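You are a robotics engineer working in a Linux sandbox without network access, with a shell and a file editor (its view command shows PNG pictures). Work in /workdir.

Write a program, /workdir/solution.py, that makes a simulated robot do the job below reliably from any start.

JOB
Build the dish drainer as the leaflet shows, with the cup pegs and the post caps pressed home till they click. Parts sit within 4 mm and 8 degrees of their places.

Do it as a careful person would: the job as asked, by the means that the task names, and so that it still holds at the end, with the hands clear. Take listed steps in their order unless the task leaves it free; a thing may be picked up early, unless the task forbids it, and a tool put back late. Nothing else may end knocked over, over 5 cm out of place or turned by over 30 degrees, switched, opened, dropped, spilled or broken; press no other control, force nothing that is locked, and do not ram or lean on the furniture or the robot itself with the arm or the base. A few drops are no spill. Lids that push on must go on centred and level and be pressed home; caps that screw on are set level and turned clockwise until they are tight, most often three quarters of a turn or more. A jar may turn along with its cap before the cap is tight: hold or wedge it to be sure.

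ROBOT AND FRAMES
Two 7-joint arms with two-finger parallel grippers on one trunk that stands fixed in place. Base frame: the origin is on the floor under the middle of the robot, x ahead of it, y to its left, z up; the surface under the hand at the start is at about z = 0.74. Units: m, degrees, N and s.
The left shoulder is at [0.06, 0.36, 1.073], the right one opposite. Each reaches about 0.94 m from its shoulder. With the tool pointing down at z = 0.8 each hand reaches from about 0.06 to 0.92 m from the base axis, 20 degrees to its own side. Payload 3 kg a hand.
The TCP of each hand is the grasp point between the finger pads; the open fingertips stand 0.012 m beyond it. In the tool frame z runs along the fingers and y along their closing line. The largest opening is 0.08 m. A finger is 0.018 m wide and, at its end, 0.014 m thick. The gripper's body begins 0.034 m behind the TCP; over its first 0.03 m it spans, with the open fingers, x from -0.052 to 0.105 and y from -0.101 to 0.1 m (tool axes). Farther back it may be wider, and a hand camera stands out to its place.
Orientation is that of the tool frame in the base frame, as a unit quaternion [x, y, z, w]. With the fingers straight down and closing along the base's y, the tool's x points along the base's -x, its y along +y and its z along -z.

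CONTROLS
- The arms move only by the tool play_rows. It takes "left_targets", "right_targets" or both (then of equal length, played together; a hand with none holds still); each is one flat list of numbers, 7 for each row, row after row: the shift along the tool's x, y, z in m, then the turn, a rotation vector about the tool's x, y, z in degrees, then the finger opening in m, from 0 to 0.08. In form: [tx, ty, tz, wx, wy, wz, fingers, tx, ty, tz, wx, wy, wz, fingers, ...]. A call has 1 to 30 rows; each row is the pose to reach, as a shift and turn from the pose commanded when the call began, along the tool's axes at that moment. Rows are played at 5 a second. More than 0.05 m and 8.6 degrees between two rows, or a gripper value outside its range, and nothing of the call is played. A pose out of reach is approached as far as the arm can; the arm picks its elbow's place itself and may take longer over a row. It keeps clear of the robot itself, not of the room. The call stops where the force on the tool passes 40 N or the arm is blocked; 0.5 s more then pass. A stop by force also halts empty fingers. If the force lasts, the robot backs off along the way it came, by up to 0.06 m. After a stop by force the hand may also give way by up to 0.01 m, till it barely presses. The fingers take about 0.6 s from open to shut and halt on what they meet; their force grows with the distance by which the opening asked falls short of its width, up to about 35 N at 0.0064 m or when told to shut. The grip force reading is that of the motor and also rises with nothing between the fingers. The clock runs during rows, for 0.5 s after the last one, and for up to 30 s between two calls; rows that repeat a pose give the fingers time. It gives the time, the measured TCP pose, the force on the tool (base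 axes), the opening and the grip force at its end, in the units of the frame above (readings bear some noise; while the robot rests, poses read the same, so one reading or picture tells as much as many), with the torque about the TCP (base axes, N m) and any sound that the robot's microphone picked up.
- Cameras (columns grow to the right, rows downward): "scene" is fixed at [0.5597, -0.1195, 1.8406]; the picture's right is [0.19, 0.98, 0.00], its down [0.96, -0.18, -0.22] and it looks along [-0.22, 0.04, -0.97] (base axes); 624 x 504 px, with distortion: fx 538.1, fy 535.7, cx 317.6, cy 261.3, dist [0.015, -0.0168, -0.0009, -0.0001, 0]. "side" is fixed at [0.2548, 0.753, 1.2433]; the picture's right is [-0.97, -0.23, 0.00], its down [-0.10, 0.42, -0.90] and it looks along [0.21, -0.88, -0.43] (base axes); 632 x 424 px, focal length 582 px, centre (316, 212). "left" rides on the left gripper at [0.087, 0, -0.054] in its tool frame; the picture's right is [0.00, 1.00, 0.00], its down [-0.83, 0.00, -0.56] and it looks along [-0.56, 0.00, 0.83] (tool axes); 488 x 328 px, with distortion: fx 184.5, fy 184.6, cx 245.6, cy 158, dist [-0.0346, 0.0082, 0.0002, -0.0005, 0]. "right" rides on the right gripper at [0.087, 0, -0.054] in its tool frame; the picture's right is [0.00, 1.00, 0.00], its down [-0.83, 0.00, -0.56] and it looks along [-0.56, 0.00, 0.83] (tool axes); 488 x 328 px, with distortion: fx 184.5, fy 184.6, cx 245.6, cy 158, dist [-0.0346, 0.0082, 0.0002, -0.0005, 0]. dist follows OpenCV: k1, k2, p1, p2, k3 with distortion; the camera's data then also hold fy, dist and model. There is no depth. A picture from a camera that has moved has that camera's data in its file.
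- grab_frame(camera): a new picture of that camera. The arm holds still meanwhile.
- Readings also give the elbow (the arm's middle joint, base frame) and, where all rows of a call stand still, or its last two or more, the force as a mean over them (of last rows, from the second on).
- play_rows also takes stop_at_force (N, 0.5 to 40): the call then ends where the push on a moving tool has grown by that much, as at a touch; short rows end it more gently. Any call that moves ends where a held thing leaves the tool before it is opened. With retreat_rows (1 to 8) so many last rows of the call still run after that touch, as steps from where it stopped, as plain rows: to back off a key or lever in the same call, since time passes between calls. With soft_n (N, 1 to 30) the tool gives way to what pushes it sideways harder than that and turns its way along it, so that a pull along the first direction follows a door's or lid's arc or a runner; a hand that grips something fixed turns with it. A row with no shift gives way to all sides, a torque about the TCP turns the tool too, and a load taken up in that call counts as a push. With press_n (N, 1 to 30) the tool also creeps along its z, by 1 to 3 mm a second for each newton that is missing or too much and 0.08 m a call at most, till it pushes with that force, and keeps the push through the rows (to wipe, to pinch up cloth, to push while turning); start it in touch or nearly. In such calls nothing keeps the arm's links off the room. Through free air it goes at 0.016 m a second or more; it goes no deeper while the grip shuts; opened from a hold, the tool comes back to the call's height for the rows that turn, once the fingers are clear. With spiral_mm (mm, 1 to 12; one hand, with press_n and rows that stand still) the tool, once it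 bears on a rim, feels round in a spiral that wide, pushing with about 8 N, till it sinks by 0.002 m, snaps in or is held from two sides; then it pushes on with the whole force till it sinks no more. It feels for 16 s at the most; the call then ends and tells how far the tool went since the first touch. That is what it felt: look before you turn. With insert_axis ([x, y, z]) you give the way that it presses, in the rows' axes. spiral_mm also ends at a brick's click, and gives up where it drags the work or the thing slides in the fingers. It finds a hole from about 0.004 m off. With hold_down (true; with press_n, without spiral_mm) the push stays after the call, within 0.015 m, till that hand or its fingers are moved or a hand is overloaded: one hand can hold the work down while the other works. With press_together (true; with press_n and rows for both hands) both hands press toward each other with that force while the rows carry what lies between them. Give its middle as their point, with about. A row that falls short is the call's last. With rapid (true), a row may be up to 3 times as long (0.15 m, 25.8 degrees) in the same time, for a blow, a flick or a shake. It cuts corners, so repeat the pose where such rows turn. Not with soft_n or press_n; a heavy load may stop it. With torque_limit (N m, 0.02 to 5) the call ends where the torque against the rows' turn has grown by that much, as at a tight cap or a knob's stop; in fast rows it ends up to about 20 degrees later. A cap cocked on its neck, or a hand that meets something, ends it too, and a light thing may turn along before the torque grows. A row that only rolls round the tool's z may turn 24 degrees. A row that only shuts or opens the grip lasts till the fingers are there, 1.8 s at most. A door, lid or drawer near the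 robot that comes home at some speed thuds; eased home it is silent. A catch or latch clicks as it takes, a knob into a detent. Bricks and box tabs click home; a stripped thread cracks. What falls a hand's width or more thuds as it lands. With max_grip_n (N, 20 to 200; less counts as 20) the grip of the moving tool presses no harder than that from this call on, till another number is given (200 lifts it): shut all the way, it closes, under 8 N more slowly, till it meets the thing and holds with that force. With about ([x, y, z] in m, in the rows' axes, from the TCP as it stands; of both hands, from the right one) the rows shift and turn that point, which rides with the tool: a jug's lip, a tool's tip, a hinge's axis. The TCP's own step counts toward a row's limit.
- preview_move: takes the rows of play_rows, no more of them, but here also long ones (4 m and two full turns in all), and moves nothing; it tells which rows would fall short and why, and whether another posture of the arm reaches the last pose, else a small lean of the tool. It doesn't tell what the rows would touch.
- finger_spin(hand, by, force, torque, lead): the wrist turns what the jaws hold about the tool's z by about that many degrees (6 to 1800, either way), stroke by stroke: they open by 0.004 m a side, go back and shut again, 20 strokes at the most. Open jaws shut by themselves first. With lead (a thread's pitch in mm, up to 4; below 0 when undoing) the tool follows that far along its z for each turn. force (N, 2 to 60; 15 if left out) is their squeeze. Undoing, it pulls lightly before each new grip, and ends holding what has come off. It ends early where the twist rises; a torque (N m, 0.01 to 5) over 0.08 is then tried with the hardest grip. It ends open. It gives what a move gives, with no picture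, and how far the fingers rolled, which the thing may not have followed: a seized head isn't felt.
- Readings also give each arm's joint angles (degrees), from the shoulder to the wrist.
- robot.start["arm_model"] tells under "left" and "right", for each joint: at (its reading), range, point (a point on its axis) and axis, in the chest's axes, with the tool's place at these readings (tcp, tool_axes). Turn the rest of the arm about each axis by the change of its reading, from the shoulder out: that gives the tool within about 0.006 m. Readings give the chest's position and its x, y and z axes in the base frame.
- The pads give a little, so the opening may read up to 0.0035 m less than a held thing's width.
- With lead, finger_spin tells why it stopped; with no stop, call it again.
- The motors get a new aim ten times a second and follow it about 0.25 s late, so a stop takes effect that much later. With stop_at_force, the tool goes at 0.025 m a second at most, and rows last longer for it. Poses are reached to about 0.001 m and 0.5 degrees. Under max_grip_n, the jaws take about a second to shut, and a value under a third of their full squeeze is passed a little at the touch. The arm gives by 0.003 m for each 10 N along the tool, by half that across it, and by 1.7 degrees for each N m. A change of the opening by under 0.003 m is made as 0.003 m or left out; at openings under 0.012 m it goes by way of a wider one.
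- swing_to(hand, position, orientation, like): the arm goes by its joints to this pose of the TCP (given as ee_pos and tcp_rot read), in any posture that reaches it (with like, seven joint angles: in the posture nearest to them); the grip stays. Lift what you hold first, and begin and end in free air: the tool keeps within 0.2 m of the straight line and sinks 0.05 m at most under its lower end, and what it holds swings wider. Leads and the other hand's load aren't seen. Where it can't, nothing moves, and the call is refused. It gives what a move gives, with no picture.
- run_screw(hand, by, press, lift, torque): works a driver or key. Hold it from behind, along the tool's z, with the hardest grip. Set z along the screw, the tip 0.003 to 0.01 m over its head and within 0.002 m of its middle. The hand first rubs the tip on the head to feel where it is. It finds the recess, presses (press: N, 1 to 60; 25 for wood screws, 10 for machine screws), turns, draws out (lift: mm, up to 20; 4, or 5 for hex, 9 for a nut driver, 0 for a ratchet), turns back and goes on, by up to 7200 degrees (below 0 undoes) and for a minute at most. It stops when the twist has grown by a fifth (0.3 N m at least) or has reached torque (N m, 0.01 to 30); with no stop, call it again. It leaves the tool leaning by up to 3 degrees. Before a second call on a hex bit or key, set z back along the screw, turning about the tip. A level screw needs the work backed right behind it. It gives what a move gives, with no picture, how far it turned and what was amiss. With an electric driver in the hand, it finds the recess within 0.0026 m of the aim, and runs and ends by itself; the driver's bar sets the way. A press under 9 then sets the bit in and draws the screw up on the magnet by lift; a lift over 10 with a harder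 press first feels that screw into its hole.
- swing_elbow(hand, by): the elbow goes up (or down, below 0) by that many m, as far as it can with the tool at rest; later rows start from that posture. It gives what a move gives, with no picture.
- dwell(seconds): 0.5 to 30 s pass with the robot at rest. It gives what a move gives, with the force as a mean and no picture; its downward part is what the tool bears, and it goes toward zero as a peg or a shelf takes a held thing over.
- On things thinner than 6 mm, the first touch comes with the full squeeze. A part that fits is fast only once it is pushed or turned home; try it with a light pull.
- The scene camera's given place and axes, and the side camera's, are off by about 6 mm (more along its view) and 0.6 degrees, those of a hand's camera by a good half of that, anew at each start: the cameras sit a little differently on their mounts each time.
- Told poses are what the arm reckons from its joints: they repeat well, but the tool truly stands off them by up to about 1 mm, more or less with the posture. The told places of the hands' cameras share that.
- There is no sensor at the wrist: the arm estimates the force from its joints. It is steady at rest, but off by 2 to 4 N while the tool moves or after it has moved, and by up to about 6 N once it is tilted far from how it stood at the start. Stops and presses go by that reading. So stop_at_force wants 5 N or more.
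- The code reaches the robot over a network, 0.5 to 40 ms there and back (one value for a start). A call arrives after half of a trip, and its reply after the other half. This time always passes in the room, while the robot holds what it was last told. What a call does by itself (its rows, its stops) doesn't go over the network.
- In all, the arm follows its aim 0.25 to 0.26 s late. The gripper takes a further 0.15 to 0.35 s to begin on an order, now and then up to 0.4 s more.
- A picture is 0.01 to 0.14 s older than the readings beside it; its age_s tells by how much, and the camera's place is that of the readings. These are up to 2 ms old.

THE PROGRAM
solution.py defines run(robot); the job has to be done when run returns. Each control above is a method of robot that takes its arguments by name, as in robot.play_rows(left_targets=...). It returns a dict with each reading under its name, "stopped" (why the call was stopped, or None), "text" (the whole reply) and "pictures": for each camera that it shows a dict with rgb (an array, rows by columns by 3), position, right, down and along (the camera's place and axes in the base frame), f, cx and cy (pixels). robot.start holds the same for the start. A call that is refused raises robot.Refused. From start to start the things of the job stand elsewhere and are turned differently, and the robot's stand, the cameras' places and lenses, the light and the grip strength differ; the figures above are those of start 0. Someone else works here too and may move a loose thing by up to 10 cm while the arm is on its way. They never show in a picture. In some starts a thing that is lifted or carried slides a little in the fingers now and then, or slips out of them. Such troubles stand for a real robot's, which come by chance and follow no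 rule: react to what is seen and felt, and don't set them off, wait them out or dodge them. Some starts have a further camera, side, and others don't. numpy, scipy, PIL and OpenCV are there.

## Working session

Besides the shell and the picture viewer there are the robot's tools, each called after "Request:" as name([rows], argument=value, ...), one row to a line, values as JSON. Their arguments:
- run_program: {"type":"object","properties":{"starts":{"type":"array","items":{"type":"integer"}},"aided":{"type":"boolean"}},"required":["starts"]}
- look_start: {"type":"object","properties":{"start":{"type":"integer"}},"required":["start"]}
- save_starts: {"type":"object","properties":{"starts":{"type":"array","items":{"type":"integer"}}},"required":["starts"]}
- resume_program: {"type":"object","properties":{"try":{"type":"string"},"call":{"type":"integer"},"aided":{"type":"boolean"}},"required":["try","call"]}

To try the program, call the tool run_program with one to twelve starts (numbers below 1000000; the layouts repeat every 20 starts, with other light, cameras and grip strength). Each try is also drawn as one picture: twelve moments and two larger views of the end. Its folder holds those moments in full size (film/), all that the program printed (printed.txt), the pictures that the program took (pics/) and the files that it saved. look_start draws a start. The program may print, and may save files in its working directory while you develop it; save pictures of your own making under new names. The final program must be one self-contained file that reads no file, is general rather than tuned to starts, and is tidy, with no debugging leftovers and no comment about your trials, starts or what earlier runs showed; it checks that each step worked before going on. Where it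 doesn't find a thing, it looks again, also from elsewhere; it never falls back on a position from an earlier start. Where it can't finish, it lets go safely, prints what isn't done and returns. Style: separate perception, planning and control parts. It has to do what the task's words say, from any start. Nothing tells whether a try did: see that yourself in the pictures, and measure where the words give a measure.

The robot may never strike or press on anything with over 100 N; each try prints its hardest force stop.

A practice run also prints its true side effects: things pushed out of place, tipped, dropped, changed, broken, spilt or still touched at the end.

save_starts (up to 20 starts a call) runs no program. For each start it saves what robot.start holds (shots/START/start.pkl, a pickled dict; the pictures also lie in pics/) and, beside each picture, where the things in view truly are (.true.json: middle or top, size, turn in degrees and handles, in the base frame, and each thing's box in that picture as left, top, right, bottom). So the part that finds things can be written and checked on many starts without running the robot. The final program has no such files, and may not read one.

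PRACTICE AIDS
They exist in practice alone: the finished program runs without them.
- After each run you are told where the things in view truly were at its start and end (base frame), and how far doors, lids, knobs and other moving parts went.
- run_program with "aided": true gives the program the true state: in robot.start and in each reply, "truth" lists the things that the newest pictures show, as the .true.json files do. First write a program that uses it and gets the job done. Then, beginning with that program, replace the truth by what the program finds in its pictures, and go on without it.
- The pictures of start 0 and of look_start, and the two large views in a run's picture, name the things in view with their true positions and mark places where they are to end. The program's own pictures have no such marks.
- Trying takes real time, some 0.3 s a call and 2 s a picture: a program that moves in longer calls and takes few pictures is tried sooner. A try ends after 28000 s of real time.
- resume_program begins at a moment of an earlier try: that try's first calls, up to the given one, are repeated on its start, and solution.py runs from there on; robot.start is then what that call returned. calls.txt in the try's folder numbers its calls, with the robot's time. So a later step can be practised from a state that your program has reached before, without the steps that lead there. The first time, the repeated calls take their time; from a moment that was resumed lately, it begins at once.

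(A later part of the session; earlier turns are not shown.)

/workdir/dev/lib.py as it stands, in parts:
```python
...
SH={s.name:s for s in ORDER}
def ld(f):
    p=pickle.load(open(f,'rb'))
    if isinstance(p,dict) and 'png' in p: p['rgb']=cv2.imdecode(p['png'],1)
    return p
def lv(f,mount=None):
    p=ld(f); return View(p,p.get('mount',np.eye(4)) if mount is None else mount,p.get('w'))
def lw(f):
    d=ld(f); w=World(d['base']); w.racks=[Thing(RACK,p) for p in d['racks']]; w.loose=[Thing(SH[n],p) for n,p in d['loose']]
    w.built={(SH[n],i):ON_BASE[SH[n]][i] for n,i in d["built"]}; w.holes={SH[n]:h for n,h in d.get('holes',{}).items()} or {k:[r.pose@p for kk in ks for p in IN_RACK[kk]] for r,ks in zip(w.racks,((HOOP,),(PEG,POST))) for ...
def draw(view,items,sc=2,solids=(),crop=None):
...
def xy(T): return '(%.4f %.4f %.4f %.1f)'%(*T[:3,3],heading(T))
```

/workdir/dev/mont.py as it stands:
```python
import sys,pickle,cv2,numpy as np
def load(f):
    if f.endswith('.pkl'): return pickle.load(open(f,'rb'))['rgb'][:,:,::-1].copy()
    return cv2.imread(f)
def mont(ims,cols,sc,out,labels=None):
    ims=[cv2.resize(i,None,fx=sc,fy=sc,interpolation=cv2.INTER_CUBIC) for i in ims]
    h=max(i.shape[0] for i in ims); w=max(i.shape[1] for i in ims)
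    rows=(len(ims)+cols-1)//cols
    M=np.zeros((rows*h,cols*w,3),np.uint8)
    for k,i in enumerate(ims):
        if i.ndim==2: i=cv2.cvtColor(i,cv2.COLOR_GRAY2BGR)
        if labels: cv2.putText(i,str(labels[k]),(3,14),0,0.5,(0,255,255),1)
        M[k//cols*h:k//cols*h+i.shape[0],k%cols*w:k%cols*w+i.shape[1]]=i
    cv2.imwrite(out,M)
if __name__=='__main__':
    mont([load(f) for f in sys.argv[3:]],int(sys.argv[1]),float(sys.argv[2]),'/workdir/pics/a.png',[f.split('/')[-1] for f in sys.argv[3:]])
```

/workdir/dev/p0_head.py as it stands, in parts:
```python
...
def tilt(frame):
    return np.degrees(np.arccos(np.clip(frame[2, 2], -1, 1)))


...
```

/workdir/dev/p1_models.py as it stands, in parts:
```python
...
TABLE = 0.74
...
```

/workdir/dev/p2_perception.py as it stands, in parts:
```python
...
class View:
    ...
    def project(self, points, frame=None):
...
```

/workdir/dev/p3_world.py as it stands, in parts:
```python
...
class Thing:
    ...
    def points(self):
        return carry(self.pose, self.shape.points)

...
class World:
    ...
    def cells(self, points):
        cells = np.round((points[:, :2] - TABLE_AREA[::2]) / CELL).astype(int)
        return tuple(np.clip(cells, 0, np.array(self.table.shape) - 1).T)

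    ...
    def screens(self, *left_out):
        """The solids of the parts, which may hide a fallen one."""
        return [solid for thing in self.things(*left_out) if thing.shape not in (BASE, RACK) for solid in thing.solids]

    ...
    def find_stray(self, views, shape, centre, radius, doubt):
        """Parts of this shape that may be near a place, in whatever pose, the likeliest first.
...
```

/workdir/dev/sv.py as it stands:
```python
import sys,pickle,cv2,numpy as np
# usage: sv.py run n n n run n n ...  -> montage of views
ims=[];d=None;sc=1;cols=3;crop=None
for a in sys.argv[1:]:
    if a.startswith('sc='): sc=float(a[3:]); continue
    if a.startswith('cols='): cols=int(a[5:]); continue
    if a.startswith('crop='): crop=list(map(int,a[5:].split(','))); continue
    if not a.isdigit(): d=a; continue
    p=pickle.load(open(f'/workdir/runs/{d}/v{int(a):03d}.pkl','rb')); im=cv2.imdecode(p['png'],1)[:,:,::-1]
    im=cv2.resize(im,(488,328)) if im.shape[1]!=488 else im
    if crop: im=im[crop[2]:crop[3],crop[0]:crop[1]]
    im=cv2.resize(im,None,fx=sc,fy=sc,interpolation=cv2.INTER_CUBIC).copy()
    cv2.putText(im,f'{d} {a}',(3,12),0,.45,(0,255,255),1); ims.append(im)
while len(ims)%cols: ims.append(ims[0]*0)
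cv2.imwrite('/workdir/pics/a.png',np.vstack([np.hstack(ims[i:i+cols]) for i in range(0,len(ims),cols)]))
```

View /workdir/pics/a.png

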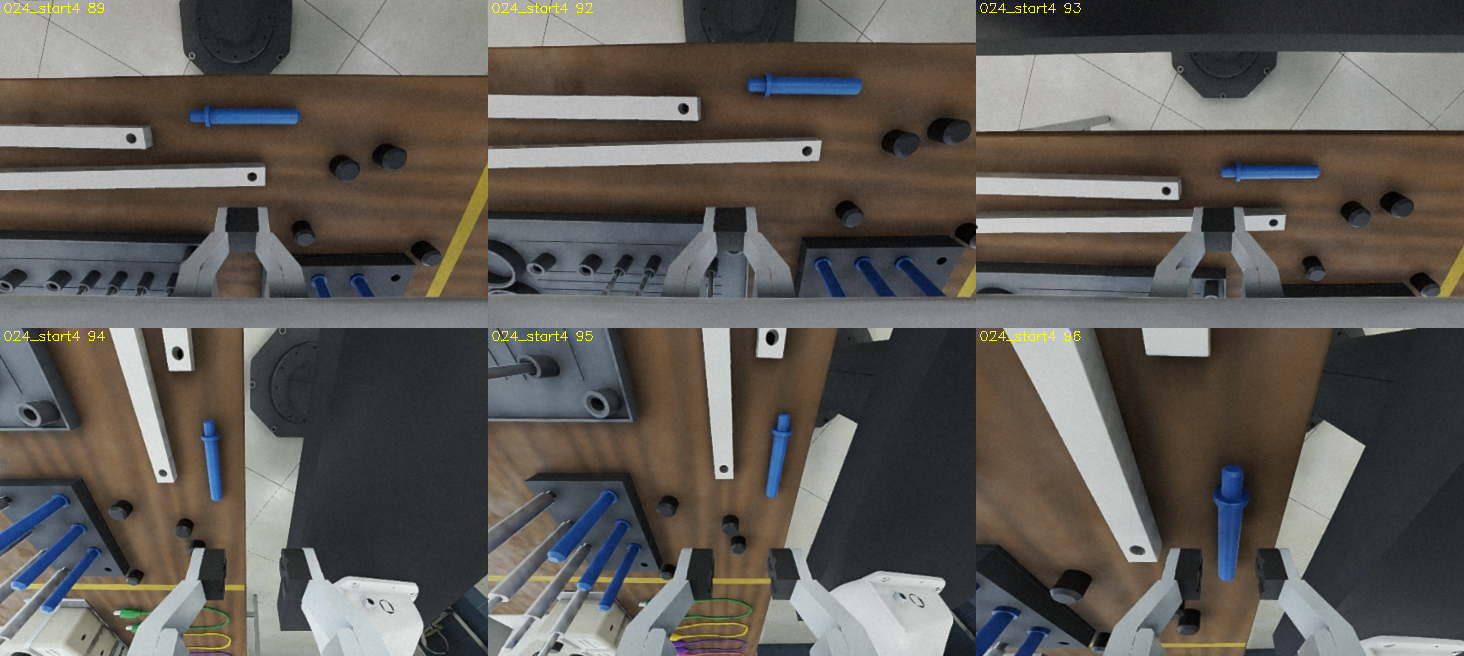

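```bash
cd /workdir; for s in 2 7; do echo == $s; grep -v "elbow\| base \| high\| low \|stray\|route\|HUNT\| push\| check\| error\| seated\| hold\|: F " runs/024_start$s/log.txt | sed -n '/INJECT/,$p' | grep -v "INSTALL \(post cap\|side\|cutl\)" | cut -c1-230 | head -60; done
```

```text
== 2
056 INJECT (0.5390 -0.1569 0.9284 170.0)
066 FOUND cup peg [0.55 -0.11 0.76] 91 true [-0.87 -1.15 0.61] 92
066 RESCUE cup peg 0 left 39.9 False skew -45 [plate hoop plate hoop] [-5.8 1.06 4.88] [-127 14.1 0] 0.04631370849898476
066 ASIDE plate hoop 0 right (0.4969 -0.1175 0.7504 4.9) (0.5147 -0.4023 0.7440 0.2) [2.5 t0 o20] [0.0 t0 o27]
068  grip 0.0117 [0.8 1.8 0.6]
070 RESCUE cup peg None left 29.9 False skew -45 [plate hoop] [-5.8 1.06 4.88] [-127 14.1 0] 0.04631370849898476
070 ASIDE plate hoop 0 right (0.4940 -0.0836 0.7504 4.9) (0.5149 -0.4483 0.7440 0.2) [2.5 t0 o20] [0.0 t0 o27]
072  grip 0.0117 [0 0.8 1.3]
074 RESCUE cup peg None left 19.9 False skew -45 [] [-5.8 1.06 4.88] [-127 14.1 0] 0.04631370849898476
075  lying (0.5591 -0.1585 0.7648 -84.9)|0.60,116 [2.06 0.05 -4.6 -3.44 -3.48 -0.61]
076  lying (0.5599 -0.1585 0.7671 -84.7)|0.59,233 [0.98 0.68 -2.1 -0.43 -0.48 -0.25]
077  lying (0.5595 -0.1595 0.7616 -86.8)|0.67,351 [-2.17 0.26 4.96 2.24 2.42 0.98]
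077  touch [0.21 -0.53 2.05]
077  grip 0.0187 [-3.5 3.1 1.9]
087 FOUND cup peg [0.56 -0.11 0.76] 95 true [-1.5 -1.99 4.03] 92
087 RESCUE cup peg None right 12.9 False skew 0 [] [-8.86 2.4 27.5] [91.3 -9.53 -15] 0.027000000000000003
088  lying (0.5598 -0.1640 0.7632 -96.1)|0.70,118 [2.8 0.48 0.96 -0.04 -3.29 -0.16]
089  lying (0.5612 -0.1619 0.7591 -100.7)|0.68,235 [-0.98 -0.37 4.32 0.05 -0.84 0.17]
090  lying (0.5613 -0.1618 0.7588 -99.7)|0.68,344 [-0.06 -0.1 0.41 0.01 0.13 0.05]
090    ! right [] stopped in row 5 (right hand): the force on the tool passed its limit at 40 N (the readings are from after the stop) (0.5552 -0.1376 0.7813 -86.2) [-0.8 1.3 2.3]
090  touch [-3.95 -3.55 14.3]
090 TROUBLE the hand did not get to its place
090 RESCUE cup peg None right 10.5 False skew 0 [] [-6 0.02 30] [89.6 1.18 -0] 0.027000000000000003
091  lying (0.5613 -0.1618 0.7591 -110.1)|0.66,119 [0.13 0.17 -0.61 -0 -0.64 -0.31]
092  lying (0.5615 -0.1605 0.7574 -107.0)|0.61,234 [-1.36 -0.28 1.67 -0 0.11 0.23]
093  lying (0.5610 -0.1610 0.7584 -100.9)|0.67,348 [0.43 0.27 -0.73 -0 0.41 0.43]
093  touch [-0.53 0.13 15.9]
093 TROUBLE the hand did not get to its place
093 HOPELESS cup peg [0.56 -0.11 0.76]
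123    raised right -0.058 [-26 16 46 126 -8 57 26] [-0.14 0.3 -0.24 -37.8 32 -112]
183    raised left 0.075 [-4 -22 -38 135 -15 63 -33] [0.15 -0.28 -1.24 -229 0 115]
== 7
063 INJECT (0.4590 -0.1034 0.9335 171.0)
073 FOUND cup peg [0.52 -0.09 0.76] 90 true [0.35 1.89 -0.11] 92
073 RESCUE cup peg 1 left 51.2 False skew 0 [plate hoop plate hoop plate hoop plate hoop] [-9.18 -0.03 3.54] [-62.9 -14.6 -0] 0.022
073 ASIDE plate hoop 0 right (0.4927 -0.0578 0.7496 5.9) (0.5178 -0.3510 0.7440 0.4) [2.5 t0 o20] [0.0 t0 o27]
075  grip 0.0116 [-2.1 -3 2.9]
077 RESCUE cup peg None left 41.2 False skew 0 [plate hoop plate hoop plate hoop] [-9.18 -0.03 3.54] [-62.9 -14.6 -0] 0.022
077 ASIDE plate hoop 0 right (0.4892 -0.0240 0.7496 5.9) (0.5181 -0.3970 0.7440 0.4) [2.5 t0 o20] [0.0 t0 o27]
079  grip 0.0116 [-3 -0.4 2]
081 RESCUE cup peg None left 31.2 False skew 0 [plate hoop plate hoop] [-9.18 -0.03 3.54] [-62.9 -14.6 -0] 0.022
081 ASIDE plate hoop 0 right (0.4857 0.0098 0.7496 5.9) (0.5184 -0.4430 0.7440 0.4) [2.5 t0 o20] [0.0 t0 o27]
083  grip 0.0116 [-2.9 -1.3 2.1]
084    ! right [] stopped in row 10 (right hand): it sank and bears again, or is held from two sides (0.5178 -0.4445 0.8285 -179.7) [-1.3 -3.3 0.9]
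085 RESCUE cup peg None left 21.2 False skew 0 [plate hoop] [-9.18 -0.03 3.54] [-62.9 -14.6 -0] 0.022
085 ASIDE plate hoop 0 right (0.4822 0.0436 0.7496 5.9) (0.5187 -0.4890 0.7440 0.4) [0.1 t0 o27] [0.1 t0 o27]
087  grip 0.0116 [-0.8 -1.7 2.1]
088    ! right [] stopped in row 10 (right hand): it sank and bears again, or is held from two sides (0.5184 -0.4906 0.8282 -179.9) [-1.9 -2 1.4]
089 RESCUE cup peg None left 11.2 False skew 0 [] [-9.18 -0.03 3.54] [-62.9 -14.6 -0] 0.022
090  lying (0.4922 -0.0481 0.7587 122.5)|0.80,96 [-0.33 -1.47 -0.29 -0.14 1.42 -0.53]
091  lying (0.4920 -0.0473 0.7591 122.7)|0.83,215 [0.63 0.18 -0.56 0.03 -0.07 0.12]
092  lying (0.4924 -0.0479 0.7597 121.6)|0.80,322 [-0.83 0.12 -0.32 -0.05 0.51 -0.19]
092  grip 0.0089 [-2.2 -0.8 0]
093 LAY cup peg (0.3590 -0.1255 0.7636 95.6) [-84.4 -10 0] 95
099    raised right 0.04 [8 -44 11 166 12 72 10] [-0.32 -0.1 0.02 37.2 12 18.9]
104 FOUND cup peg [0.37 -0.17 0.75] 93 true [0.76 0.36 -0.31] 92
104 INSTALL plate hoop 0 right 0.1 (0.5178 -0.3510 0.7440 0.4) lean 0 [0.0 t0 o27] [0.1 t0 o27]
106  grip 0.0116 [-1.1 -0.8 0.3]
112 INSTALL plate hoop 1 right 2.5 (0.5181 -0.3970 0.7440 0.4) lean 0 [0.0 t0 o27] [2.5 t0 o20]
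114  grip 0.0116 [-1.1 -0.6 0.5]
120 INSTALL plate hoop 2 right 2.5 (0.5184 -0.4430 0.7440 0.4) lean 0 [0.0 t0 o27] [2.5 t0 o20]
122  grip 0.0116 [-2.5 -1 -0.1]
128 INSTALL plate hoop 3 right 2.5 (0.5187 -0.4890 0.7440 0.4) lean 0 [0.1 t0 o27] [2.5 t0 o20]
130  grip 0.0116 [-1.7 -2.4 1.1]
136 RESCUE cup peg 1 left 1.9 True skew 0 [] [-6 -0 30] [-86.1 2.72 0] 0.027000000000000003
137  lying (0.3649 -0.1288 0.7415 95.6)|0.92,119 [-1.91 -2.72 7.17 -0 -2.23 -0]
138  lying (0.3663 -0.1256 0.7501 94.1)|0.84,237 [2.85 1.5 -7.06 -0 2.75 0.23]
139  lying (0.3664 -0.1251 0.7494 94.2)|0.83,351 [0.54 0.18 0.31 0 -0.81 -0.17]
139  grip 0.0119 [-1.1 0.1 1.1]
140 INSTALL cup peg 1 right 0.2 (0.3604 -0.0551 0.9191 -79.8) lean 0 [0.1 t90 o27] [0.1 t15 o27]
143  grip 0.0122 [-2.1 0.3 0.4]
144    ! right [heard: thud]  (0.4610 -0.1035 1.0417 -159.4) [-2.8 -2.5 -0.9]
144 INJECT (0.4250 -0.1161 1.0783 -161.0)
154 FOUND cup peg [0.49 -0.14 0.76] 93 true [1.2 -0.36 0.53] 92
154 RESCUE cup peg 1 left 14.3 False skew 0 [] [-6.72 -0 -0.72] [-180 42.3 0] 0.022
155  lying (0.4364 -0.1360 0.7599 -179.9)|0.89,117 [-1.1 -1.36 0.21 0.64 -1.29 -0.64]
156  lying (0.4361 -0.1359 0.7609 179.9)|0.92,234 [0.27 -0.07 -1.1 -0.42 1.23 0.42]
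157  lying (0.4365 -0.1360 0.7610 179.9)|0.86,352 [0.37 0.12 0.25 0.01 0.01 -0.01]
157  grip 0.0086 [-1.4 0.4 2.5]
158 LAY cup peg (0.3203 0.2414 0.7618 95.8) [-84.2 40 -0] 95
164    raised left -0.035 [26 -46 11 168 17 71 25] [-0.31 0.1 -0.39 11.8 -15.2 3.47]
169 FOUND cup peg [0.32 0.29 0.75] 93 true [-1.01 0.96 -0.95] 92
169 RESCUE cup peg 1 left 9.0 False skew 0 [] [-5.8 0 4.45] [-84.2 12.1 0] 0.022
170  lying (0.3201 0.2398 0.7441 95.2)|0.96,115 [-2.96 -0.8 4.46 -0.21 5.61 0.79]
171  lying (0.3213 0.2402 0.7477 -83.5)|0.91,231 [1.67 1.12 -3.05 0.3 -3.57 -1.11]
172  lying (0.3213 0.2401 0.7482 -83.7)|0.82,346 [0.09 0.08 -0.41 -0.06 -0.51 0.21]
172  grip 0.0086 [0.6 0.2 2]
173 LAY cup peg (0.3397 0.2221 0.7604 95.4) [-84.6 10 -0] 95
184 FOUND cup peg [0.33 0.27 0.75] 93 true [-0.66 0.68 -0.02] 92
184 RESCUE cup peg 1 left 6.8 True skew -15 [] [-6 -0.08 30] [80.2 2.88 -0] 0.03308552338638466
185  lying (0.3408 0.2217 0.7422 -88.0)|0.92,117 [-3.2 -2.2 6.62 -0.68 -2.52 -1]
186  lying (0.3387 0.2197 0.7492 -84.5)|0.80,237 [2.06 1.61 -5.72 0.58 2.16 0.53]
```

```bash
cd /workdir; for s in 7 14 12; do echo == $s; grep  "INJECT\|FOUND\|RESCUE\|short\|LAY\|TROUBLE\|SWING\|HOPELESS\|touch\|40 N\|ASIDE\|INSTALL c.. peg" runs/024_start$s/log.txt | sed -n '/INJECT/,$p' | awk -v s=$s '{ if (s!=7 || $1>=184) print }' | cut -c1-215 | head -48; done
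```

```text
== 7
184 FOUND cup peg [0.33 0.27 0.75] 93 true [-0.66 0.68 -0.02] 92
184 RESCUE cup peg 1 left 6.8 True skew -15 [] [-6 -0.08 30] [80.2 2.88 -0] 0.03308552338638466
188    short left (0.3600 -0.0500 0.9500 26.0) [-1.69 6.34 -68 -36.7 21 -7.1] [-12 -99 108 161 164 43 -61] [3 (row 23: joint 2, 5 at its end (1 is at the shoulder); short by 0.006 m and 4.0 degrees)]
188    short left (0.3600 -0.0500 0.9500 26.0) [-2.39 5.64 -66.9 -36.2 21.1 -7.09] [-12 -99 108 161 164 44 -61] [w 1 (row 1: joint 2, 5 at its end (1 is at the shoulder); short by 0.01 m and 7.0 degrees)]
188 TROUBLE a cup peg could not be handed over
188 LAY cup peg (0.3397 0.2414 0.7546 140.3) [-39.7 -0 0] 90
199 FOUND cup peg [0.35 0.23 0.75] 92 true [-1.5 0.98 -0.16] 92
199 RESCUE cup peg 1 right 1.7 True skew 0 [] [-6 -0 38] [-39.7 1.75 -0] 0.027000000000000003
203    short right (0.3600 0.0500 0.9500 176.6) [-1.03 17.4 60.8 41 32.1 11.2] [-44 -48 103 150 -14 -33 62] [w 17 (row 17: joint 6 at its end (1 is at the shoulder); short by 0.004 m and 6.0 degrees)]
203    short right (0.3600 0.0500 0.9500 176.6) [-0.93 17.3 59.9 41.1 31.9 10.7] [-47 -41 110 150 1 -32 45] [row 1 (row 1: joint 6 at its end (1 is at the shoulder); short by 0.008 m and 7.0 degrees)]
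203 TROUBLE a cup peg could not be handed over
203 LAY cup peg (0.3397 0.2414 0.7550 140.6) [-39.4 -0 -0] 90
214 FOUND cup peg [0.35 0.24 0.75] 92 true [-0.49 1.5 -0.46] 92
214 RESCUE cup peg 1 right 1.7 True skew 0 [] [-6 0 38] [-39.1 1.73 -0] 0.027000000000000003
218    short right (0.3600 0.0500 0.9500 17.8) [-0.83 13.6 41.9 27.4 20.8 4.81] [-34 51 84 147 -163 48 118] [9 (row 19: joint 5, 7 at its end (1 is at the shoulder); short by 0.004 m and 3.0 degrees)]
218    short right (0.3600 0.0500 0.9500 17.8) [-2.02 13.2 41.8 26.9 21 4.74] [-34 51 84 147 -164 47 118] [ 1 (row 1: joint 5, 7 at its end (1 is at the shoulder); short by 0.009 m and 7.0 degrees)]
218 TROUBLE a cup peg could not be handed over
218 LAY cup peg (0.3397 0.2414 0.7535 140.8) [-39.2 -0 -0] 90
229 FOUND cup peg [0.34 0.24 0.75] 92 true [-1.12 1.55 -0.75] 92
229 RESCUE cup peg 1 right 1.7 True skew 0 [] [-6 -0 38] [-38.5 1.89 -0] 0.027000000000000003
233    short right (0.3600 0.0500 0.9500 14.0) [-1.23 12.5 42.4 27 20.7 5.06] [-34 51 84 147 -164 47 119] [9 (row 19: joint 5, 7 at its end (1 is at the shoulder); short by 0.004 m and 3.0 degrees)]
233    short right (0.3600 0.0500 0.9500 14.0) [-1.63 12.7 42.5 27.1 20.8 5.1] [-34 51 84 147 -164 47 119] [ 1 (row 1: joint 5, 7 at its end (1 is at the shoulder); short by 0.009 m and 7.0 degrees)]
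233 TROUBLE a cup peg could not be handed over
233 LAY cup peg (0.3397 0.2414 0.7546 141.0) [-39 -0 -0] 90
244 FOUND cup peg [0.34 0.24 0.75] 92 true [-0.38 0.99 -1.83] 92
244 RESCUE cup peg 1 right 2.0 True skew 0 [] [-8 -0 38] [-38.4 2.21 0] 0.027000000000000003
248    short right (0.3600 0.0500 0.9500 -103.9) [-2.01 19.3 64 40.2 31.9 11.1] [134 44 -74 150 -7 -33 54] [w 17 (row 17: joint 6 at its end (1 is at the shoulder); short by 0.006 m and 5.0 degrees)]
248    short right (0.3600 0.0500 0.9500 -103.9) [-1.81 19.2 63.9 40.3 32.1 11.2] [131 38 -67 150 4 -33 40] [ row 1 (row 1: joint 6 at its end (1 is at the shoulder); short by 0.01 m and 8.0 degrees)]
248 TROUBLE a cup peg could not be handed over
248 LAY cup peg (0.3397 0.2414 0.7564 140.7) [-39.3 -0 -0] 90
249 SWING right (0.3806 -0.6793 1.0814 179.9) [91 23 -140 135 16 63 -58]
259 FOUND cup peg [0.34 0.24 0.75] 92 true [-1.69 1.61 -0.13] 92
259 RESCUE cup peg 1 left 2.2 True skew 0 [] [-7.73 0 40.1] [-39 16.5 -0] 0.027000000000000003
263 INSTALL cup peg 1 right 1.9 (0.3591 -0.0564 0.9101 -80.2) lean -10 [0.9 t165 o27] [0.1 t0 o27]
268 INJECT (0.4602 -0.1040 0.9305 -174.2)
268 TROUBLE a cup peg has gone astray
278 FOUND cup peg [0.37 -0.13 0.76] 103 true [1.63 -0.22 0.66] 103
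278 RESCUE cup peg 1 left 4.9 True skew 15 [] [-0 -0 38] [-178 -1.83 0] 0.03308552338638466
282 INSTALL cup peg 1 right 0.2 (0.3610 -0.0505 0.9124 -79.9) lean 0 [0.1 t90 o27] [0.1 t15 o27]
286 SWING left (0.3804 0.6793 1.0800 180.0) [-151 43 117 133 -39 74 -14]
290 INSTALL cup peg 2 left 1.5 (0.4662 0.1774 0.7440 0.3) lean 0 [1.4 t0 o23] [0.1 t345 o27]
297 INSTALL cup peg 3 left 1.2 (0.4665 0.1314 0.7440 0.3) lean 0 [1.1 t0 o27] [0.1 t330 o27]
== 14
070 INJECT (0.3484 -0.2124 0.9700 -173.8)
070 TROUBLE a cup peg has gone astray
080 FOUND cup peg [0.38 -0.22 0.76] 86 true [-85.1 -295 -30.1] 0
080 RESCUE cup peg 1 left 2.4 True skew 0 [] [0 0 30] [20.2 -4.05 0] 0.023
084    short left (0.3600 -0.0500 0.9500 155.6) [-1.39 -6.39 44.6 -25.4 21.8 -5.27] [-34 50 83 145 -164 43 119] [7 (row 17: joint 5, 7 at its end (1 is at the shoulder); short by 0.004 m and 3.0 degrees)]
084    short left (0.3600 -0.0500 0.9500 155.6) [-1.38 -6.68 43.4 -25.3 22 -5.36] [-34 50 83 145 -163 42 119] [ 1 (row 1: joint 5, 7 at its end (1 is at the shoulder); short by 0.009 m and 7.0 degrees)]
084 TROUBLE a cup peg could not be handed over
084 LAY cup peg (0.3203 0.0290 0.7573 -134.9) [45.1 10 0] 100
095 FOUND cup peg [0.33 0.04 0.75] 92 true [-132 -33.2 -42.1] 0
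095 RESCUE cup peg 1 right 0.9 True skew 0 [] [-3 -0 38] [44.9 2.47 0] 0.027000000000000003
098    ! right [] stopped in row 8 (right hand): the force on the tool passed its limit at 40 N (the readings are from after the stop) (0.3287 0.0337 0.7522 -135.3) [0.1 -0.4 0.2]
098  touch [0.07 -0.28 1.03]
099 INSTALL cup peg 1 left 0.7 (0.3613 0.0543 0.9126 79.9) lean 0 [0.1 t270 o27] [0.6 t15 o27]
103 SWING right (0.3808 -0.6801 1.0804 -179.7) [54 53 -114 131 48 82 -83]
107 INSTALL cup peg 2 right 1.5 (0.4661 0.0727 0.7440 0.1) lean 0 [1.5 t0 o23] [0.0 t0 o27]
110 INJECT (0.3932 -0.0667 0.9700 -179.7)
110 TROUBLE a cup peg has gone astray
120 FOUND cup peg [0.34 -0.08 0.76] 90 true [3.53 -0.03 1.27] 90
120 RESCUE cup peg 2 right 5.0 True skew 0 [] [-9.5 0 38] [171 -0.45 0] 0.027000000000000003
124 INSTALL cup peg 2 left 6.4 (0.3623 0.0603 0.9119 80.5) lean -20 [0.1 t255 o27] [4.3 t345 o27]
129 INJECT (0.5266 -0.3330 0.9396 165.2)
129 TROUBLE a cup peg has gone astray
== 12
099 INJECT (0.4495 -0.3939 0.9840 -176.8)
099 TROUBLE a corner post has gone astray
109 FOUND corner post [0.53 -0.44 0.77] 91 true [2.82 -0.19 1.39] 90
109 RESCUE corner post 0 right 3.6 True skew 0 [] [-9.18 -0.03 44.5] [-32.1 15.6 0] 0.03
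133 INJECT (0.5930 0.0245 1.0345 -162.4)
133 TROUBLE a corner post has gone astray
141    short right (0.7078 -0.1148 1.0839 180.0) [8.98 49.1 1.09 -0.13 0.17 0.1] [20 69 58 5 -49 122 28] [row 3 (row 3: joint 4 at its end (1 is at the shoulder); short by 0.012 m and 0.0 degrees)]
141    short right (0.7078 -0.1148 1.0839 180.0) [3.89 33.5 -0.79 0.61 0.4 -0.27] [18 70 70 6 -61 122 27] [row 1 (row 1: joint 4 at its end (1 is at the shoulder); short by 0.009 m and 0.0 degrees)]
142    short right (0.6298 -0.1028 1.0839 180.0) [-71 20.4 -21.3 0.6 0.4 -0.15] [18 70 70 6 -61 123 26] [row 2 (row 2: joint 4 at its end (1 is at the shoulder); short by 0.038 m and 0.0 degrees)]
142    short right (0.6298 -0.1028 1.0839 180.0) [-70 20.5 -21.5 0.6 0.4 -0.15] [18 70 74 6 -66 123 26] [row 1 (row 1: joint 4 at its end (1 is at the shoulder); short by 0.038 m and 0.0 degrees)]
142    short right (0.3800 -0.6800 1.0800 180.0) [-323 596 -6.85 0.35 15.9 -0.23] [17 70 80 6 -70 123 27] [row 2 (row 2: joint 4 at its end (1 is at the shoulder); short by 0.041 m and 1.0 degrees)]
142    short right (0.3800 -0.6800 1.0800 180.0) [-323 594 -7.15 0.35 15.9 -0.35] [17 70 84 6 -74 124 26] [row 1 (row 1: joint 4 at its end (1 is at the shoulder); short by 0.041 m and 1.0 degrees)]
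142 SWING right (0.7030 -0.0864 1.0873 -179.7) [17 70 84 6 -74 124 26]
143 FOUND corner post [0.63 -0.06 0.74] 92 true [1.45 -0.9 -3.21] 90
143 HOPELESS corner post [0.63 -0.06 0.74]
143 TROUBLE a corner post has gone astray
176    short left (0.6636 -0.0478 1.0839 180.0) [4.87 4.78 0.79 0 0.17 0] [28 59 15 24 -4 110 36] [ far as the arm can: row 5 (row 5: the arm is stretched; short by 0.007 m and 0.0 degrees)]
178 FOUND corner post [0.6 0 0.81] 1 true [-29.1 55.6 64.7] 90
182 INJECT (0.6034 -0.0003 0.9333 175.7)
182 TROUBLE a corner post has gone astray
192 FOUND corner post [0.57 0.06 0.75] 101 true [1.87 0.42 -1.87] 98
192 RESCUE corner post 2 left 24.8 False skew 0 [corner post] [-7.73 2.05 29] [-122 -10.8 14.8] 0.03
192 ASIDE corner post 0 right (0.6021 0.0016 0.7477 -4.5) (0.5370 0.1738 0.7440 0.2) [2.8 t15 o30] [0.0 t15 o30]
194 TROUBLE a corner post has gone astray
```

```bash
cd /workdir; grep -H "SLIP" runs/*/log.txt | sed 's/runs\///; s/\/log.txt:/ /' | cut -c1-100; ls runs | sed 's/_start/ /' | awk '{a[$1]=a[$1]" "$2} END{for(k in a) print k":"a[k]}' | sort
```

```text
017_start10 065 SLIP cup peg (0.5634 -0.1653 0.9688 169.2)
017_start3 032 SLIP plate hoop (0.5551 -0.2424 0.9694 179.7)
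022_start13 064 SLIP side rail (0.2848 -0.0877 0.7851 89.8)
022_start13 078 SLIP side rail (0.2858 -0.0887 0.8538 89.8)
022_start15 018 SLIP plate hoop (0.5161 -0.2828 0.9699 -105.8)
022_start6 063 SLIP cup peg (0.4499 -0.1291 0.9012 163.4)
022_start8 116 SLIP cutlery pot (0.4329 -0.2566 0.9233 -87.0)
022_start8 145 SLIP cutlery pot (0.4264 -0.2674 1.1073 -172.2)
023_start13 044 SLIP plate hoop (0.5173 -0.4432 0.8588 180.0)
023_start15 018 SLIP plate hoop (0.5144 -0.1987 1.0487 -68.9)
023_start15 032 SLIP plate hoop (0.4505 -0.3043 0.9500 159.7)
023_start19 104 SLIP corner post (0.5210 0.1072 1.0047 -120.5)
023_start19 198 SLIP post cap (0.3468 -0.0619 0.9706 -150.6)
023_start19 233 SLIP post cap (0.5107 -0.0064 1.0359 125.6)
023_start8 065 SLIP cup peg (0.6300 -0.1168 0.9548 160.0)
002: 1
003: 0
004: 0
005: 0
006: 0 1 2 3 4 5 6 7 8 9
007: 0
008: 1 2 3 4 5 6
009: 3 4 5 6
010: 0
011: 0 2
012: 10 11 12 3 4 5 6 7 8 9
013: 1 13 14 15
014: 15
015: 15 16 17
016: 0
017: 10 3 6
018: 6
019: 10
020: 6
021: 10
022: 10 13 15 3 6 8
023: 13 15 17 18 19 8 9
024: 0 12 14 2 4 7
```

```bash
cd /workdir; cat dev/t26.py; grep -n "HUNT\|stray\|40 N" runs/024_start14/log.txt | sed -n '/^[0-9]*:129/,$p' | cut -c1-150 | head -30; python3 dev/sv.py sc=1 cols=3 024_start14 130 131 132 133 134 172
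```

```text
from lib import *
import lib
d=sys.argv[1]; sh=SH[sys.argv[2]]
old=[lv(f'/workdir/runs/{d}/v{i:03d}.pkl',ld(f'/workdir/runs/{d}/v{8 if i<9 else 15:03d}.pkl')['mount']) for i in range(2,16)]
for a in sys.argv[3:]:
    n,x,y,r=map(float,a.split(',')); n=int(n)
    views=[lv(f'/workdir/runs/{d}/v{i:03d}.pkl') for i in range(n+1,n+6)]
    w=lw(sorted(f for f in glob.glob(f'/workdir/runs/{d}/d[0-9]*.pkl') if int(f[-7:-4])<=n)[-1]); w.first_views=old
    t=time.time(); s=w.find_stray(views,sh,np.array([x,y,0]),r,.02); print(n,[(np.round(p.middle,3),round(tilt(p.pose))) for p in s],round(time.time()-t))
216:129 TROUBLE a cup peg has gone astray
218:129 HUNT cup peg [0.53 -0.33 0.92]
220:134    stray cup peg [0.63 -0.28 0.75] 95 0.69 469 True True
221:134    stray cup peg [0.63 -0.28 0.75] 93 0.68 474 False True
223:139    stray cup peg [0.63 -0.29 0.75] 74 0.77 465 True False
224:139    stray cup peg [0.63 -0.29 0.75] 77 0.76 461 True False
225:139    stray cup peg [0.62 -0.27 0.75] 37 0.53 443 True False
226:139 HUNT cup peg [0.42 -0.22 0.74]
228:144    stray cup peg [0.63 -0.29 0.75] 93 0.77 355 True True
229:144    stray cup peg [0.63 -0.29 0.75] 84 0.68 286 False True
232:149    stray cup peg [0.63 -0.29 0.75] 77 0.78 463 True False
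233:149    stray cup peg [0.63 -0.29 0.75] 79 0.73 463 True False
234:149    stray cup peg [0.62 -0.27 0.75] 38 0.53 443 True False
235:149 HUNT cup peg [0.42 -0.52 0.74]
237:154    stray cup peg [0.63 -0.28 0.75] 88 0.61 465 True True
238:154    stray cup peg [0.63 -0.28 0.75] 85 0.54 418 False False
240:159    stray cup peg [0.63 -0.29 0.75] 80 0.77 463 True False
241:159    stray cup peg [0.63 -0.29 0.75] 79 0.75 464 True False
242:159    stray cup peg [0.62 -0.27 0.75] 38 0.54 445 True False
243:159 HUNT cup peg [0.42 0.08 0.74]
246:164 HUNT cup peg [0.42 0.38 0.74]
248:169 HUNT cup peg [0.53 -0.33 0.92]
251:174    stray cup peg [0.63 -0.29 0.75] 94 0.71 474 True True
252:174    stray cup peg [0.63 -0.28 0.75] 95 0.68 469 False True
254:179    stray cup peg [0.63 -0.29 0.75] 77 0.78 464 True False
255:179    stray cup peg [0.63 -0.29 0.75] 81 0.77 464 True False
256:179    stray cup peg [0.62 -0.27 0.75] 36 0.53 442 True False
257:179 HUNT cup peg [0.59 -0.38 0.74]
259:184    stray cup peg [0.63 -0.28 0.75] 88 0.78 433 True True
260:184    stray cup peg [0.63 -0.28 0.75] 85 0.76 441 False True
```

View /workdir/pics/a.png

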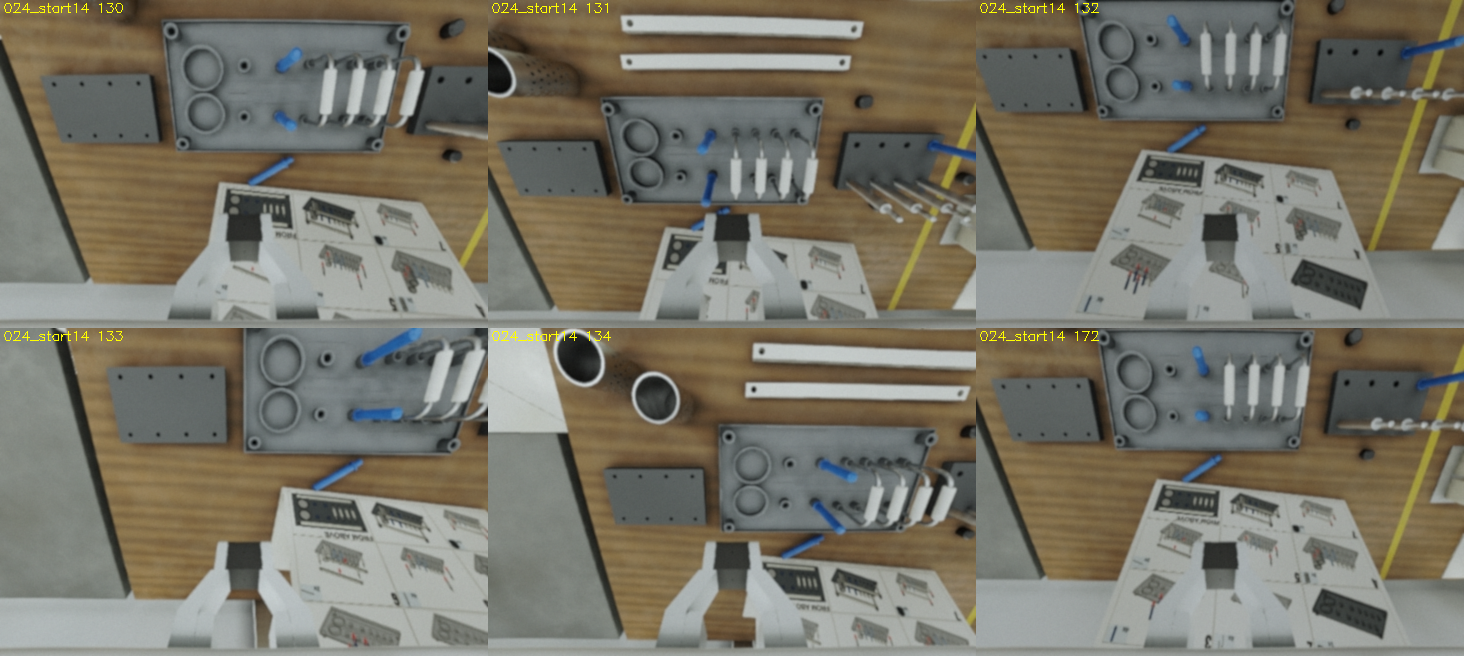

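```bash
cd /workdir; cat > dev/t29.py <<'E'
from lib import *
d=sys.argv[1]; sh=SH[sys.argv[2]]; n=int(sys.argv[3]); c=np.array([*map(float,sys.argv[4].split(',')),0])
old=[lv(f'/workdir/runs/{d}/v{i:03d}.pkl',ld(f'/workdir/runs/{d}/v{8 if i<9 else 15:03d}.pkl')['mount']) for i in range(2,16)]
views=[lv(f'/workdir/runs/{d}/v{i:03d}.pkl') for i in range(n+1,n+6)]
w=lw(sorted(f for f in glob.glob(f'/workdir/runs/{d}/d[0-9]*.pkl') if int(f[-7:-4])<=n)[-1]); w.first_views=old
for v in views: print(v.eye)
s=w.find_stray(views,sh,c,.05,.05)
p=s[0]; print(p.middle,tilt(p.pose),p.points[:,2].min())
ims=[]
for v in views:
    x,y=np.clip(v.project(p.middle).astype(int),(60,50),(428,278))
    ims.append(draw(v,[(p.model,p.pose)],4,w.screens(),(x-60,x+60,y-50,y+50)))
ims.append(ims[0]*0)
cv2.imwrite('/workdir/pics/a.png',np.vstack([np.hstack(ims[:3]),np.hstack(ims[3:])]))
E
cd dev; python3 t29.py 024_start14 'cup peg' 134 0.63,-0.28
```

```text
[ 0.6134 -0.2839  1.1561]
[ 0.5588 -0.236   1.1244]
[ 0.6386 -0.2237  1.1566]
[ 0.6372 -0.3436  1.157 ]
[ 0.5589 -0.3326  1.1227]
000    stray cup peg [0.63 -0.29 0.75] 75 0.77 465 True True
000    stray cup peg [0.63 -0.29 0.75] 77 0.75 462 False True
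000    stray cup peg [0.62 -0.27 0.75] 37 0.55 444 True False
[ 0.6299 -0.2862  0.7458] 74.61567157959986 0.7290781155833549
```

View /workdir/pics/a.png

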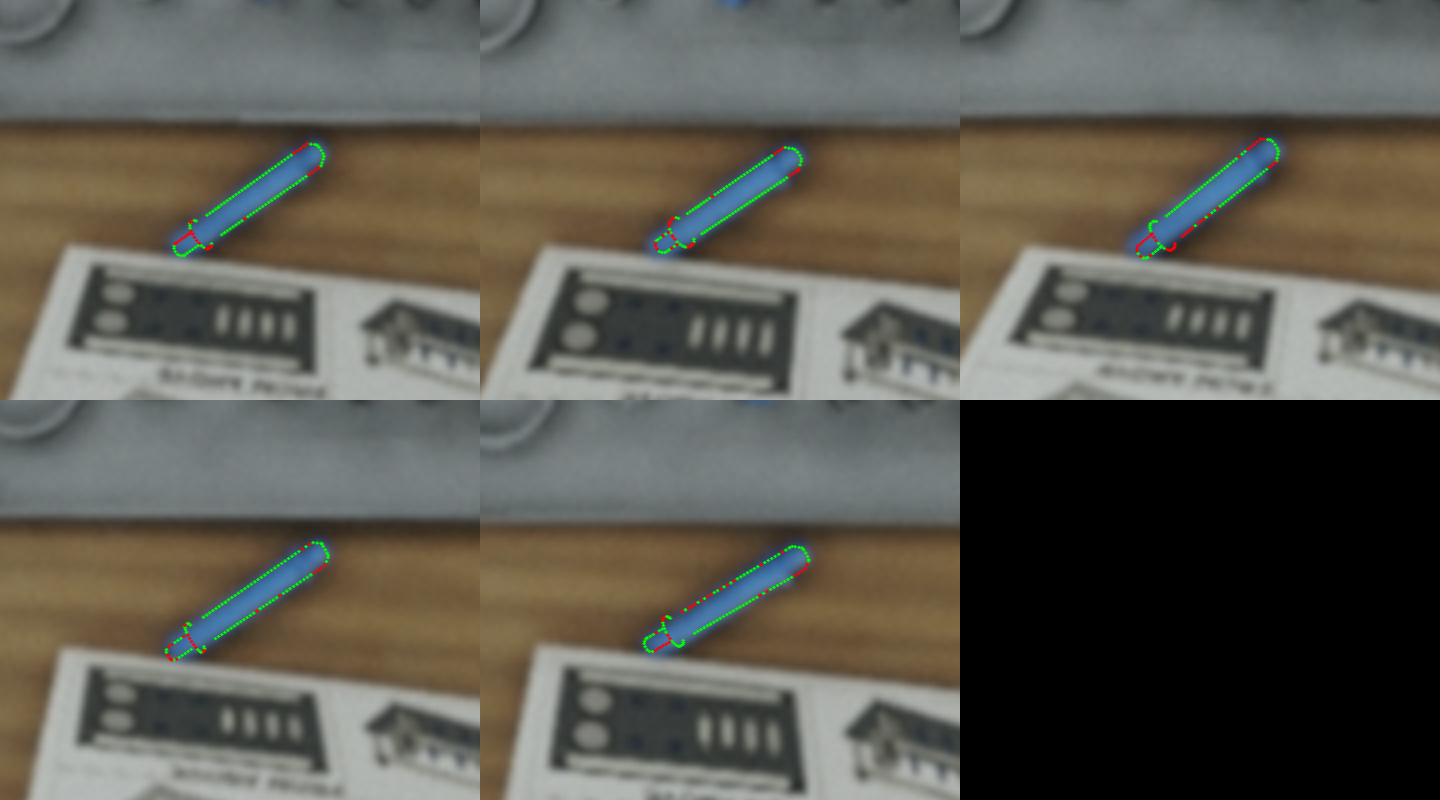

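```bash
cd /workdir; python3 - <<'E'
import json,glob
for s in range(20):
    fs=glob.glob(f'shots/{s}/**/*.true.json',recursive=True)
    seen={}
    for f in fs:
        d=json.load(open(f))
        for t in (d if isinstance(d,list) else d.get('things',[])):
            if t['name'] not in('cup peg','plate hoop','cutlery pot','corner post','side rail','post cap'): seen[t['name']]=t
    print(s,[(k,t.get('centre'),t.get('size'),t.get('tilt'),t.get('turn')) for k,t in seen.items() if 'leaf' in k or 'card' in k], [k for k in seen if 'leaf' not in k][:8])
E
```

```text
0 [] ['drainer base']
1 [] ['drainer base']
2 [] ['drainer base']
3 [] ['drainer base']
4 [] ['drainer base']
5 [] ['drainer base']
6 [] ['drainer base']
7 [] ['drainer base']
8 [] ['drainer base']
9 [] ['drainer base']
10 [] ['drainer base']
11 [] ['drainer base']
12 [] ['drainer base']
13 [] ['drainer base']
14 [] ['drainer base']
15 [] ['drainer base']
16 [] ['drainer base']
17 [] ['drainer base']
18 [] ['drainer base']
19 [] ['drainer base']
```

View /workdir/start0/pics/000_side.png

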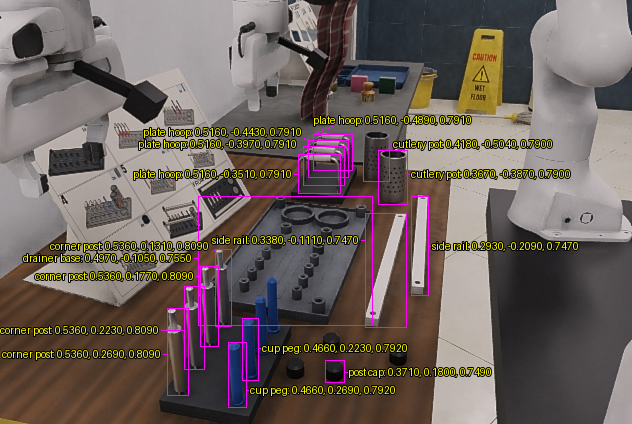

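```bash
cd /workdir/dev; python3 - <<'E'
from lib import *
for d in ('024_start14','024_start12'):
    w=lw(f'/workdir/runs/{d}/world.pkl'); print(xy(w.base))
    H=np.zeros(w.table.shape); H[w.cells(w.clutter)]=w.clutter[:,2]-TABLE
    xs=np.arange(0.14,0.96,0.01); ys=np.arange(-0.82,0.58,0.01)
    print('    '+' '.join('%3d'%round(ys[j]*100) for j in range(40,110,3)))
    for i in range(46,76,2): print('%3d '%round(xs[i]*100)+' '.join('%3d'%round(H[i,j]*100) if w.table[i,j] else '  .' for j in range(40,110,3)))
E
```

```text
(0.4886 -0.2712 0.7404 -0.2)
    -42 -39 -36 -33 -30 -27 -24 -21 -18 -15 -12  -9  -6  -3   0   3   6   9  12  15  18  21  24  27
 60   0   0   0   0   0   0   0   0   0   0   0   0   0   0   0   0   0   0   0   0   0   0   0  27
 62   0   0   0   0   0   0   0   0   0   0   0   0   0   0   0   0   0   0   0   0   0   0   0  22
 64   0   0   0   0   0   0   0   0   0   0   0   0   0   0   0   0   0   0   0   0   0   0   0  19
 66   0   0   6   0   0   0   0   0   0   0   0   0   0   0   0   0   0   0   0   0   0   0   0  15
 68   0   0  10  14  18  30  30  30  30   0   0   0   0   0   0   0   0   0   0   0   0   0   0  10
 70   0   0  13  17  30  30  30  30  30  30  30  29  18  11   7   0   0   0   0   0   0   0   0   0
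 72   0  13  30  30  30  30  30  30  30  30  30  30  30  16   9   6   0   0   0   0   0   0   0   0
 74   0  12  30  30  30  30  30  30  30  30  30  30  30  30  14   8   0   0   0   0   0   0   0   0
 76   0  10  30  30  30  30  30  30   9  30  30  30  30  30  30  11   0   0   0   0   0   0   0   0
 78   0   7  30  30  30  30  30  30  30  21  30  30  30  30  30   0   0   0   0   0   0   0   0   0
 80   0   5   7  30   9  30  30  30  19  30  30  30  30  30  30   0   0   0   0   0   0   0   0   0
 82   0   4   4   8  12  30  30  30  30  30  30  30  30  30  30   0   0   0   0   0   0   0   0   0
 84   0   0   0   0   5   9  16  15  30  30  30  30  30  30   5   0   0   0   0   0   0   0   0   0
 86   0   0   0   0   0   0   7  30  30  30  30  30  30  30   0   0   0   0   0   0   0   0   0   0
 88   0   0   0   0   0   0   0   4  30  30  30  30  30   0   0   0   0   0   0   0   0   0   0   0
(0.5090 -0.1583 0.7421 -4.5)
    -42 -39 -36 -33 -30 -27 -24 -21 -18 -15 -12  -9  -6  -3   0   3   6   9  12  15  18  21  24  27
 60   0   0   0   0   0   0   0   0   0   0   0   0   0   0   0   0   0   0   0   0   0   0   0   0
 62   0   0   0   0   0   0   0   0   0   0   0   0   0   0   0   0   0   0   0   0   0   0   0   0
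 64   0   0   0   0   0   0   0   0   0   0   0   0   0   0   0   0   0   0   0   0   0   0   0   0
 66   0   0   0   0   0   0   0   0  30  30  30  30  30  18   6  30  18   8   0   0   0   0   0   0
 68   0   0   0   0   5  10  15  30  30  30  30  30  30  14  13   0  30   4   0   0   0   0   0   0
 70   0   0   0   0   8  13  30  30  30  30  11  30  29  30  13  30  30   5   0   0   0   0   0   0
 72   0   0   0   0  12  30  30  30  30  30  30  30  26  30  30  11   0  30   0   0   0   0   0   0
 74   0   0   0   0  17  30  30  30  30  30  30  30  30  30   8  11  30  30   0   0   0   0   0   0
 76   0   0   0   0  17  30  10  30  30  30   8   8  30  30  30  30   0  30   0   0   0   0   0   0
 78   0   0   0   0  11  14  30  30  30  30   7  30  30  30   8  30   0   9   9   0   0   0   0   0
 80   0   0   0   0   0   8  11  30  30  30  30   8  30  30  30  30   7   6   6   0   0   0   0   0
 82   0   0   0   0   0   4   5   7  30  30  30  30   5  30  30   5   0   0   0   0   0   0   0   0
 84   0   0   0   0   0   0   0   0   5  30  30   9  30  30  30   0   0   0   0   0   0   0   0   0
 86   0   0   0   0   0   0   0   0   0   0  30   6  30  30   0   0   0   0   0   0   0   0   0   0
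 88   0   0   0   0   0   0   0   0   0   0   0   0  30   0   0   0   0   0   0   0   0   0   0   0
```

```bash
cd /workdir/dev; ls ../shots/0 ../shots/0/pics; python3 - <<'E'
from lib import *
ims=[]
for s in range(20):
    st=pickle.load(open(f'/workdir/shots/{s}/start.pkl','rb'))
    im=st['pictures']['scene']['rgb'][:,:,::-1]
    im=cv2.resize(im,(312,252),interpolation=cv2.INTER_AREA).copy(); cv2.putText(im,str(s),(3,14),0,.5,(0,255,255),1); ims.append(im)
cv2.imwrite('/workdir/pics/a.png',np.vstack([np.hstack(ims[i:i+5]) for i in range(0,20,5)]))
E
```

```text
../shots/0:
pics
start.pkl

../shots/0/pics:
000_left.json
000_left.png
000_left.true.json
000_right.json
000_right.png
000_right.true.json
000_scene.json
000_scene.png
000_scene.true.json
000_side.json
000_side.png
000_side.true.json
```

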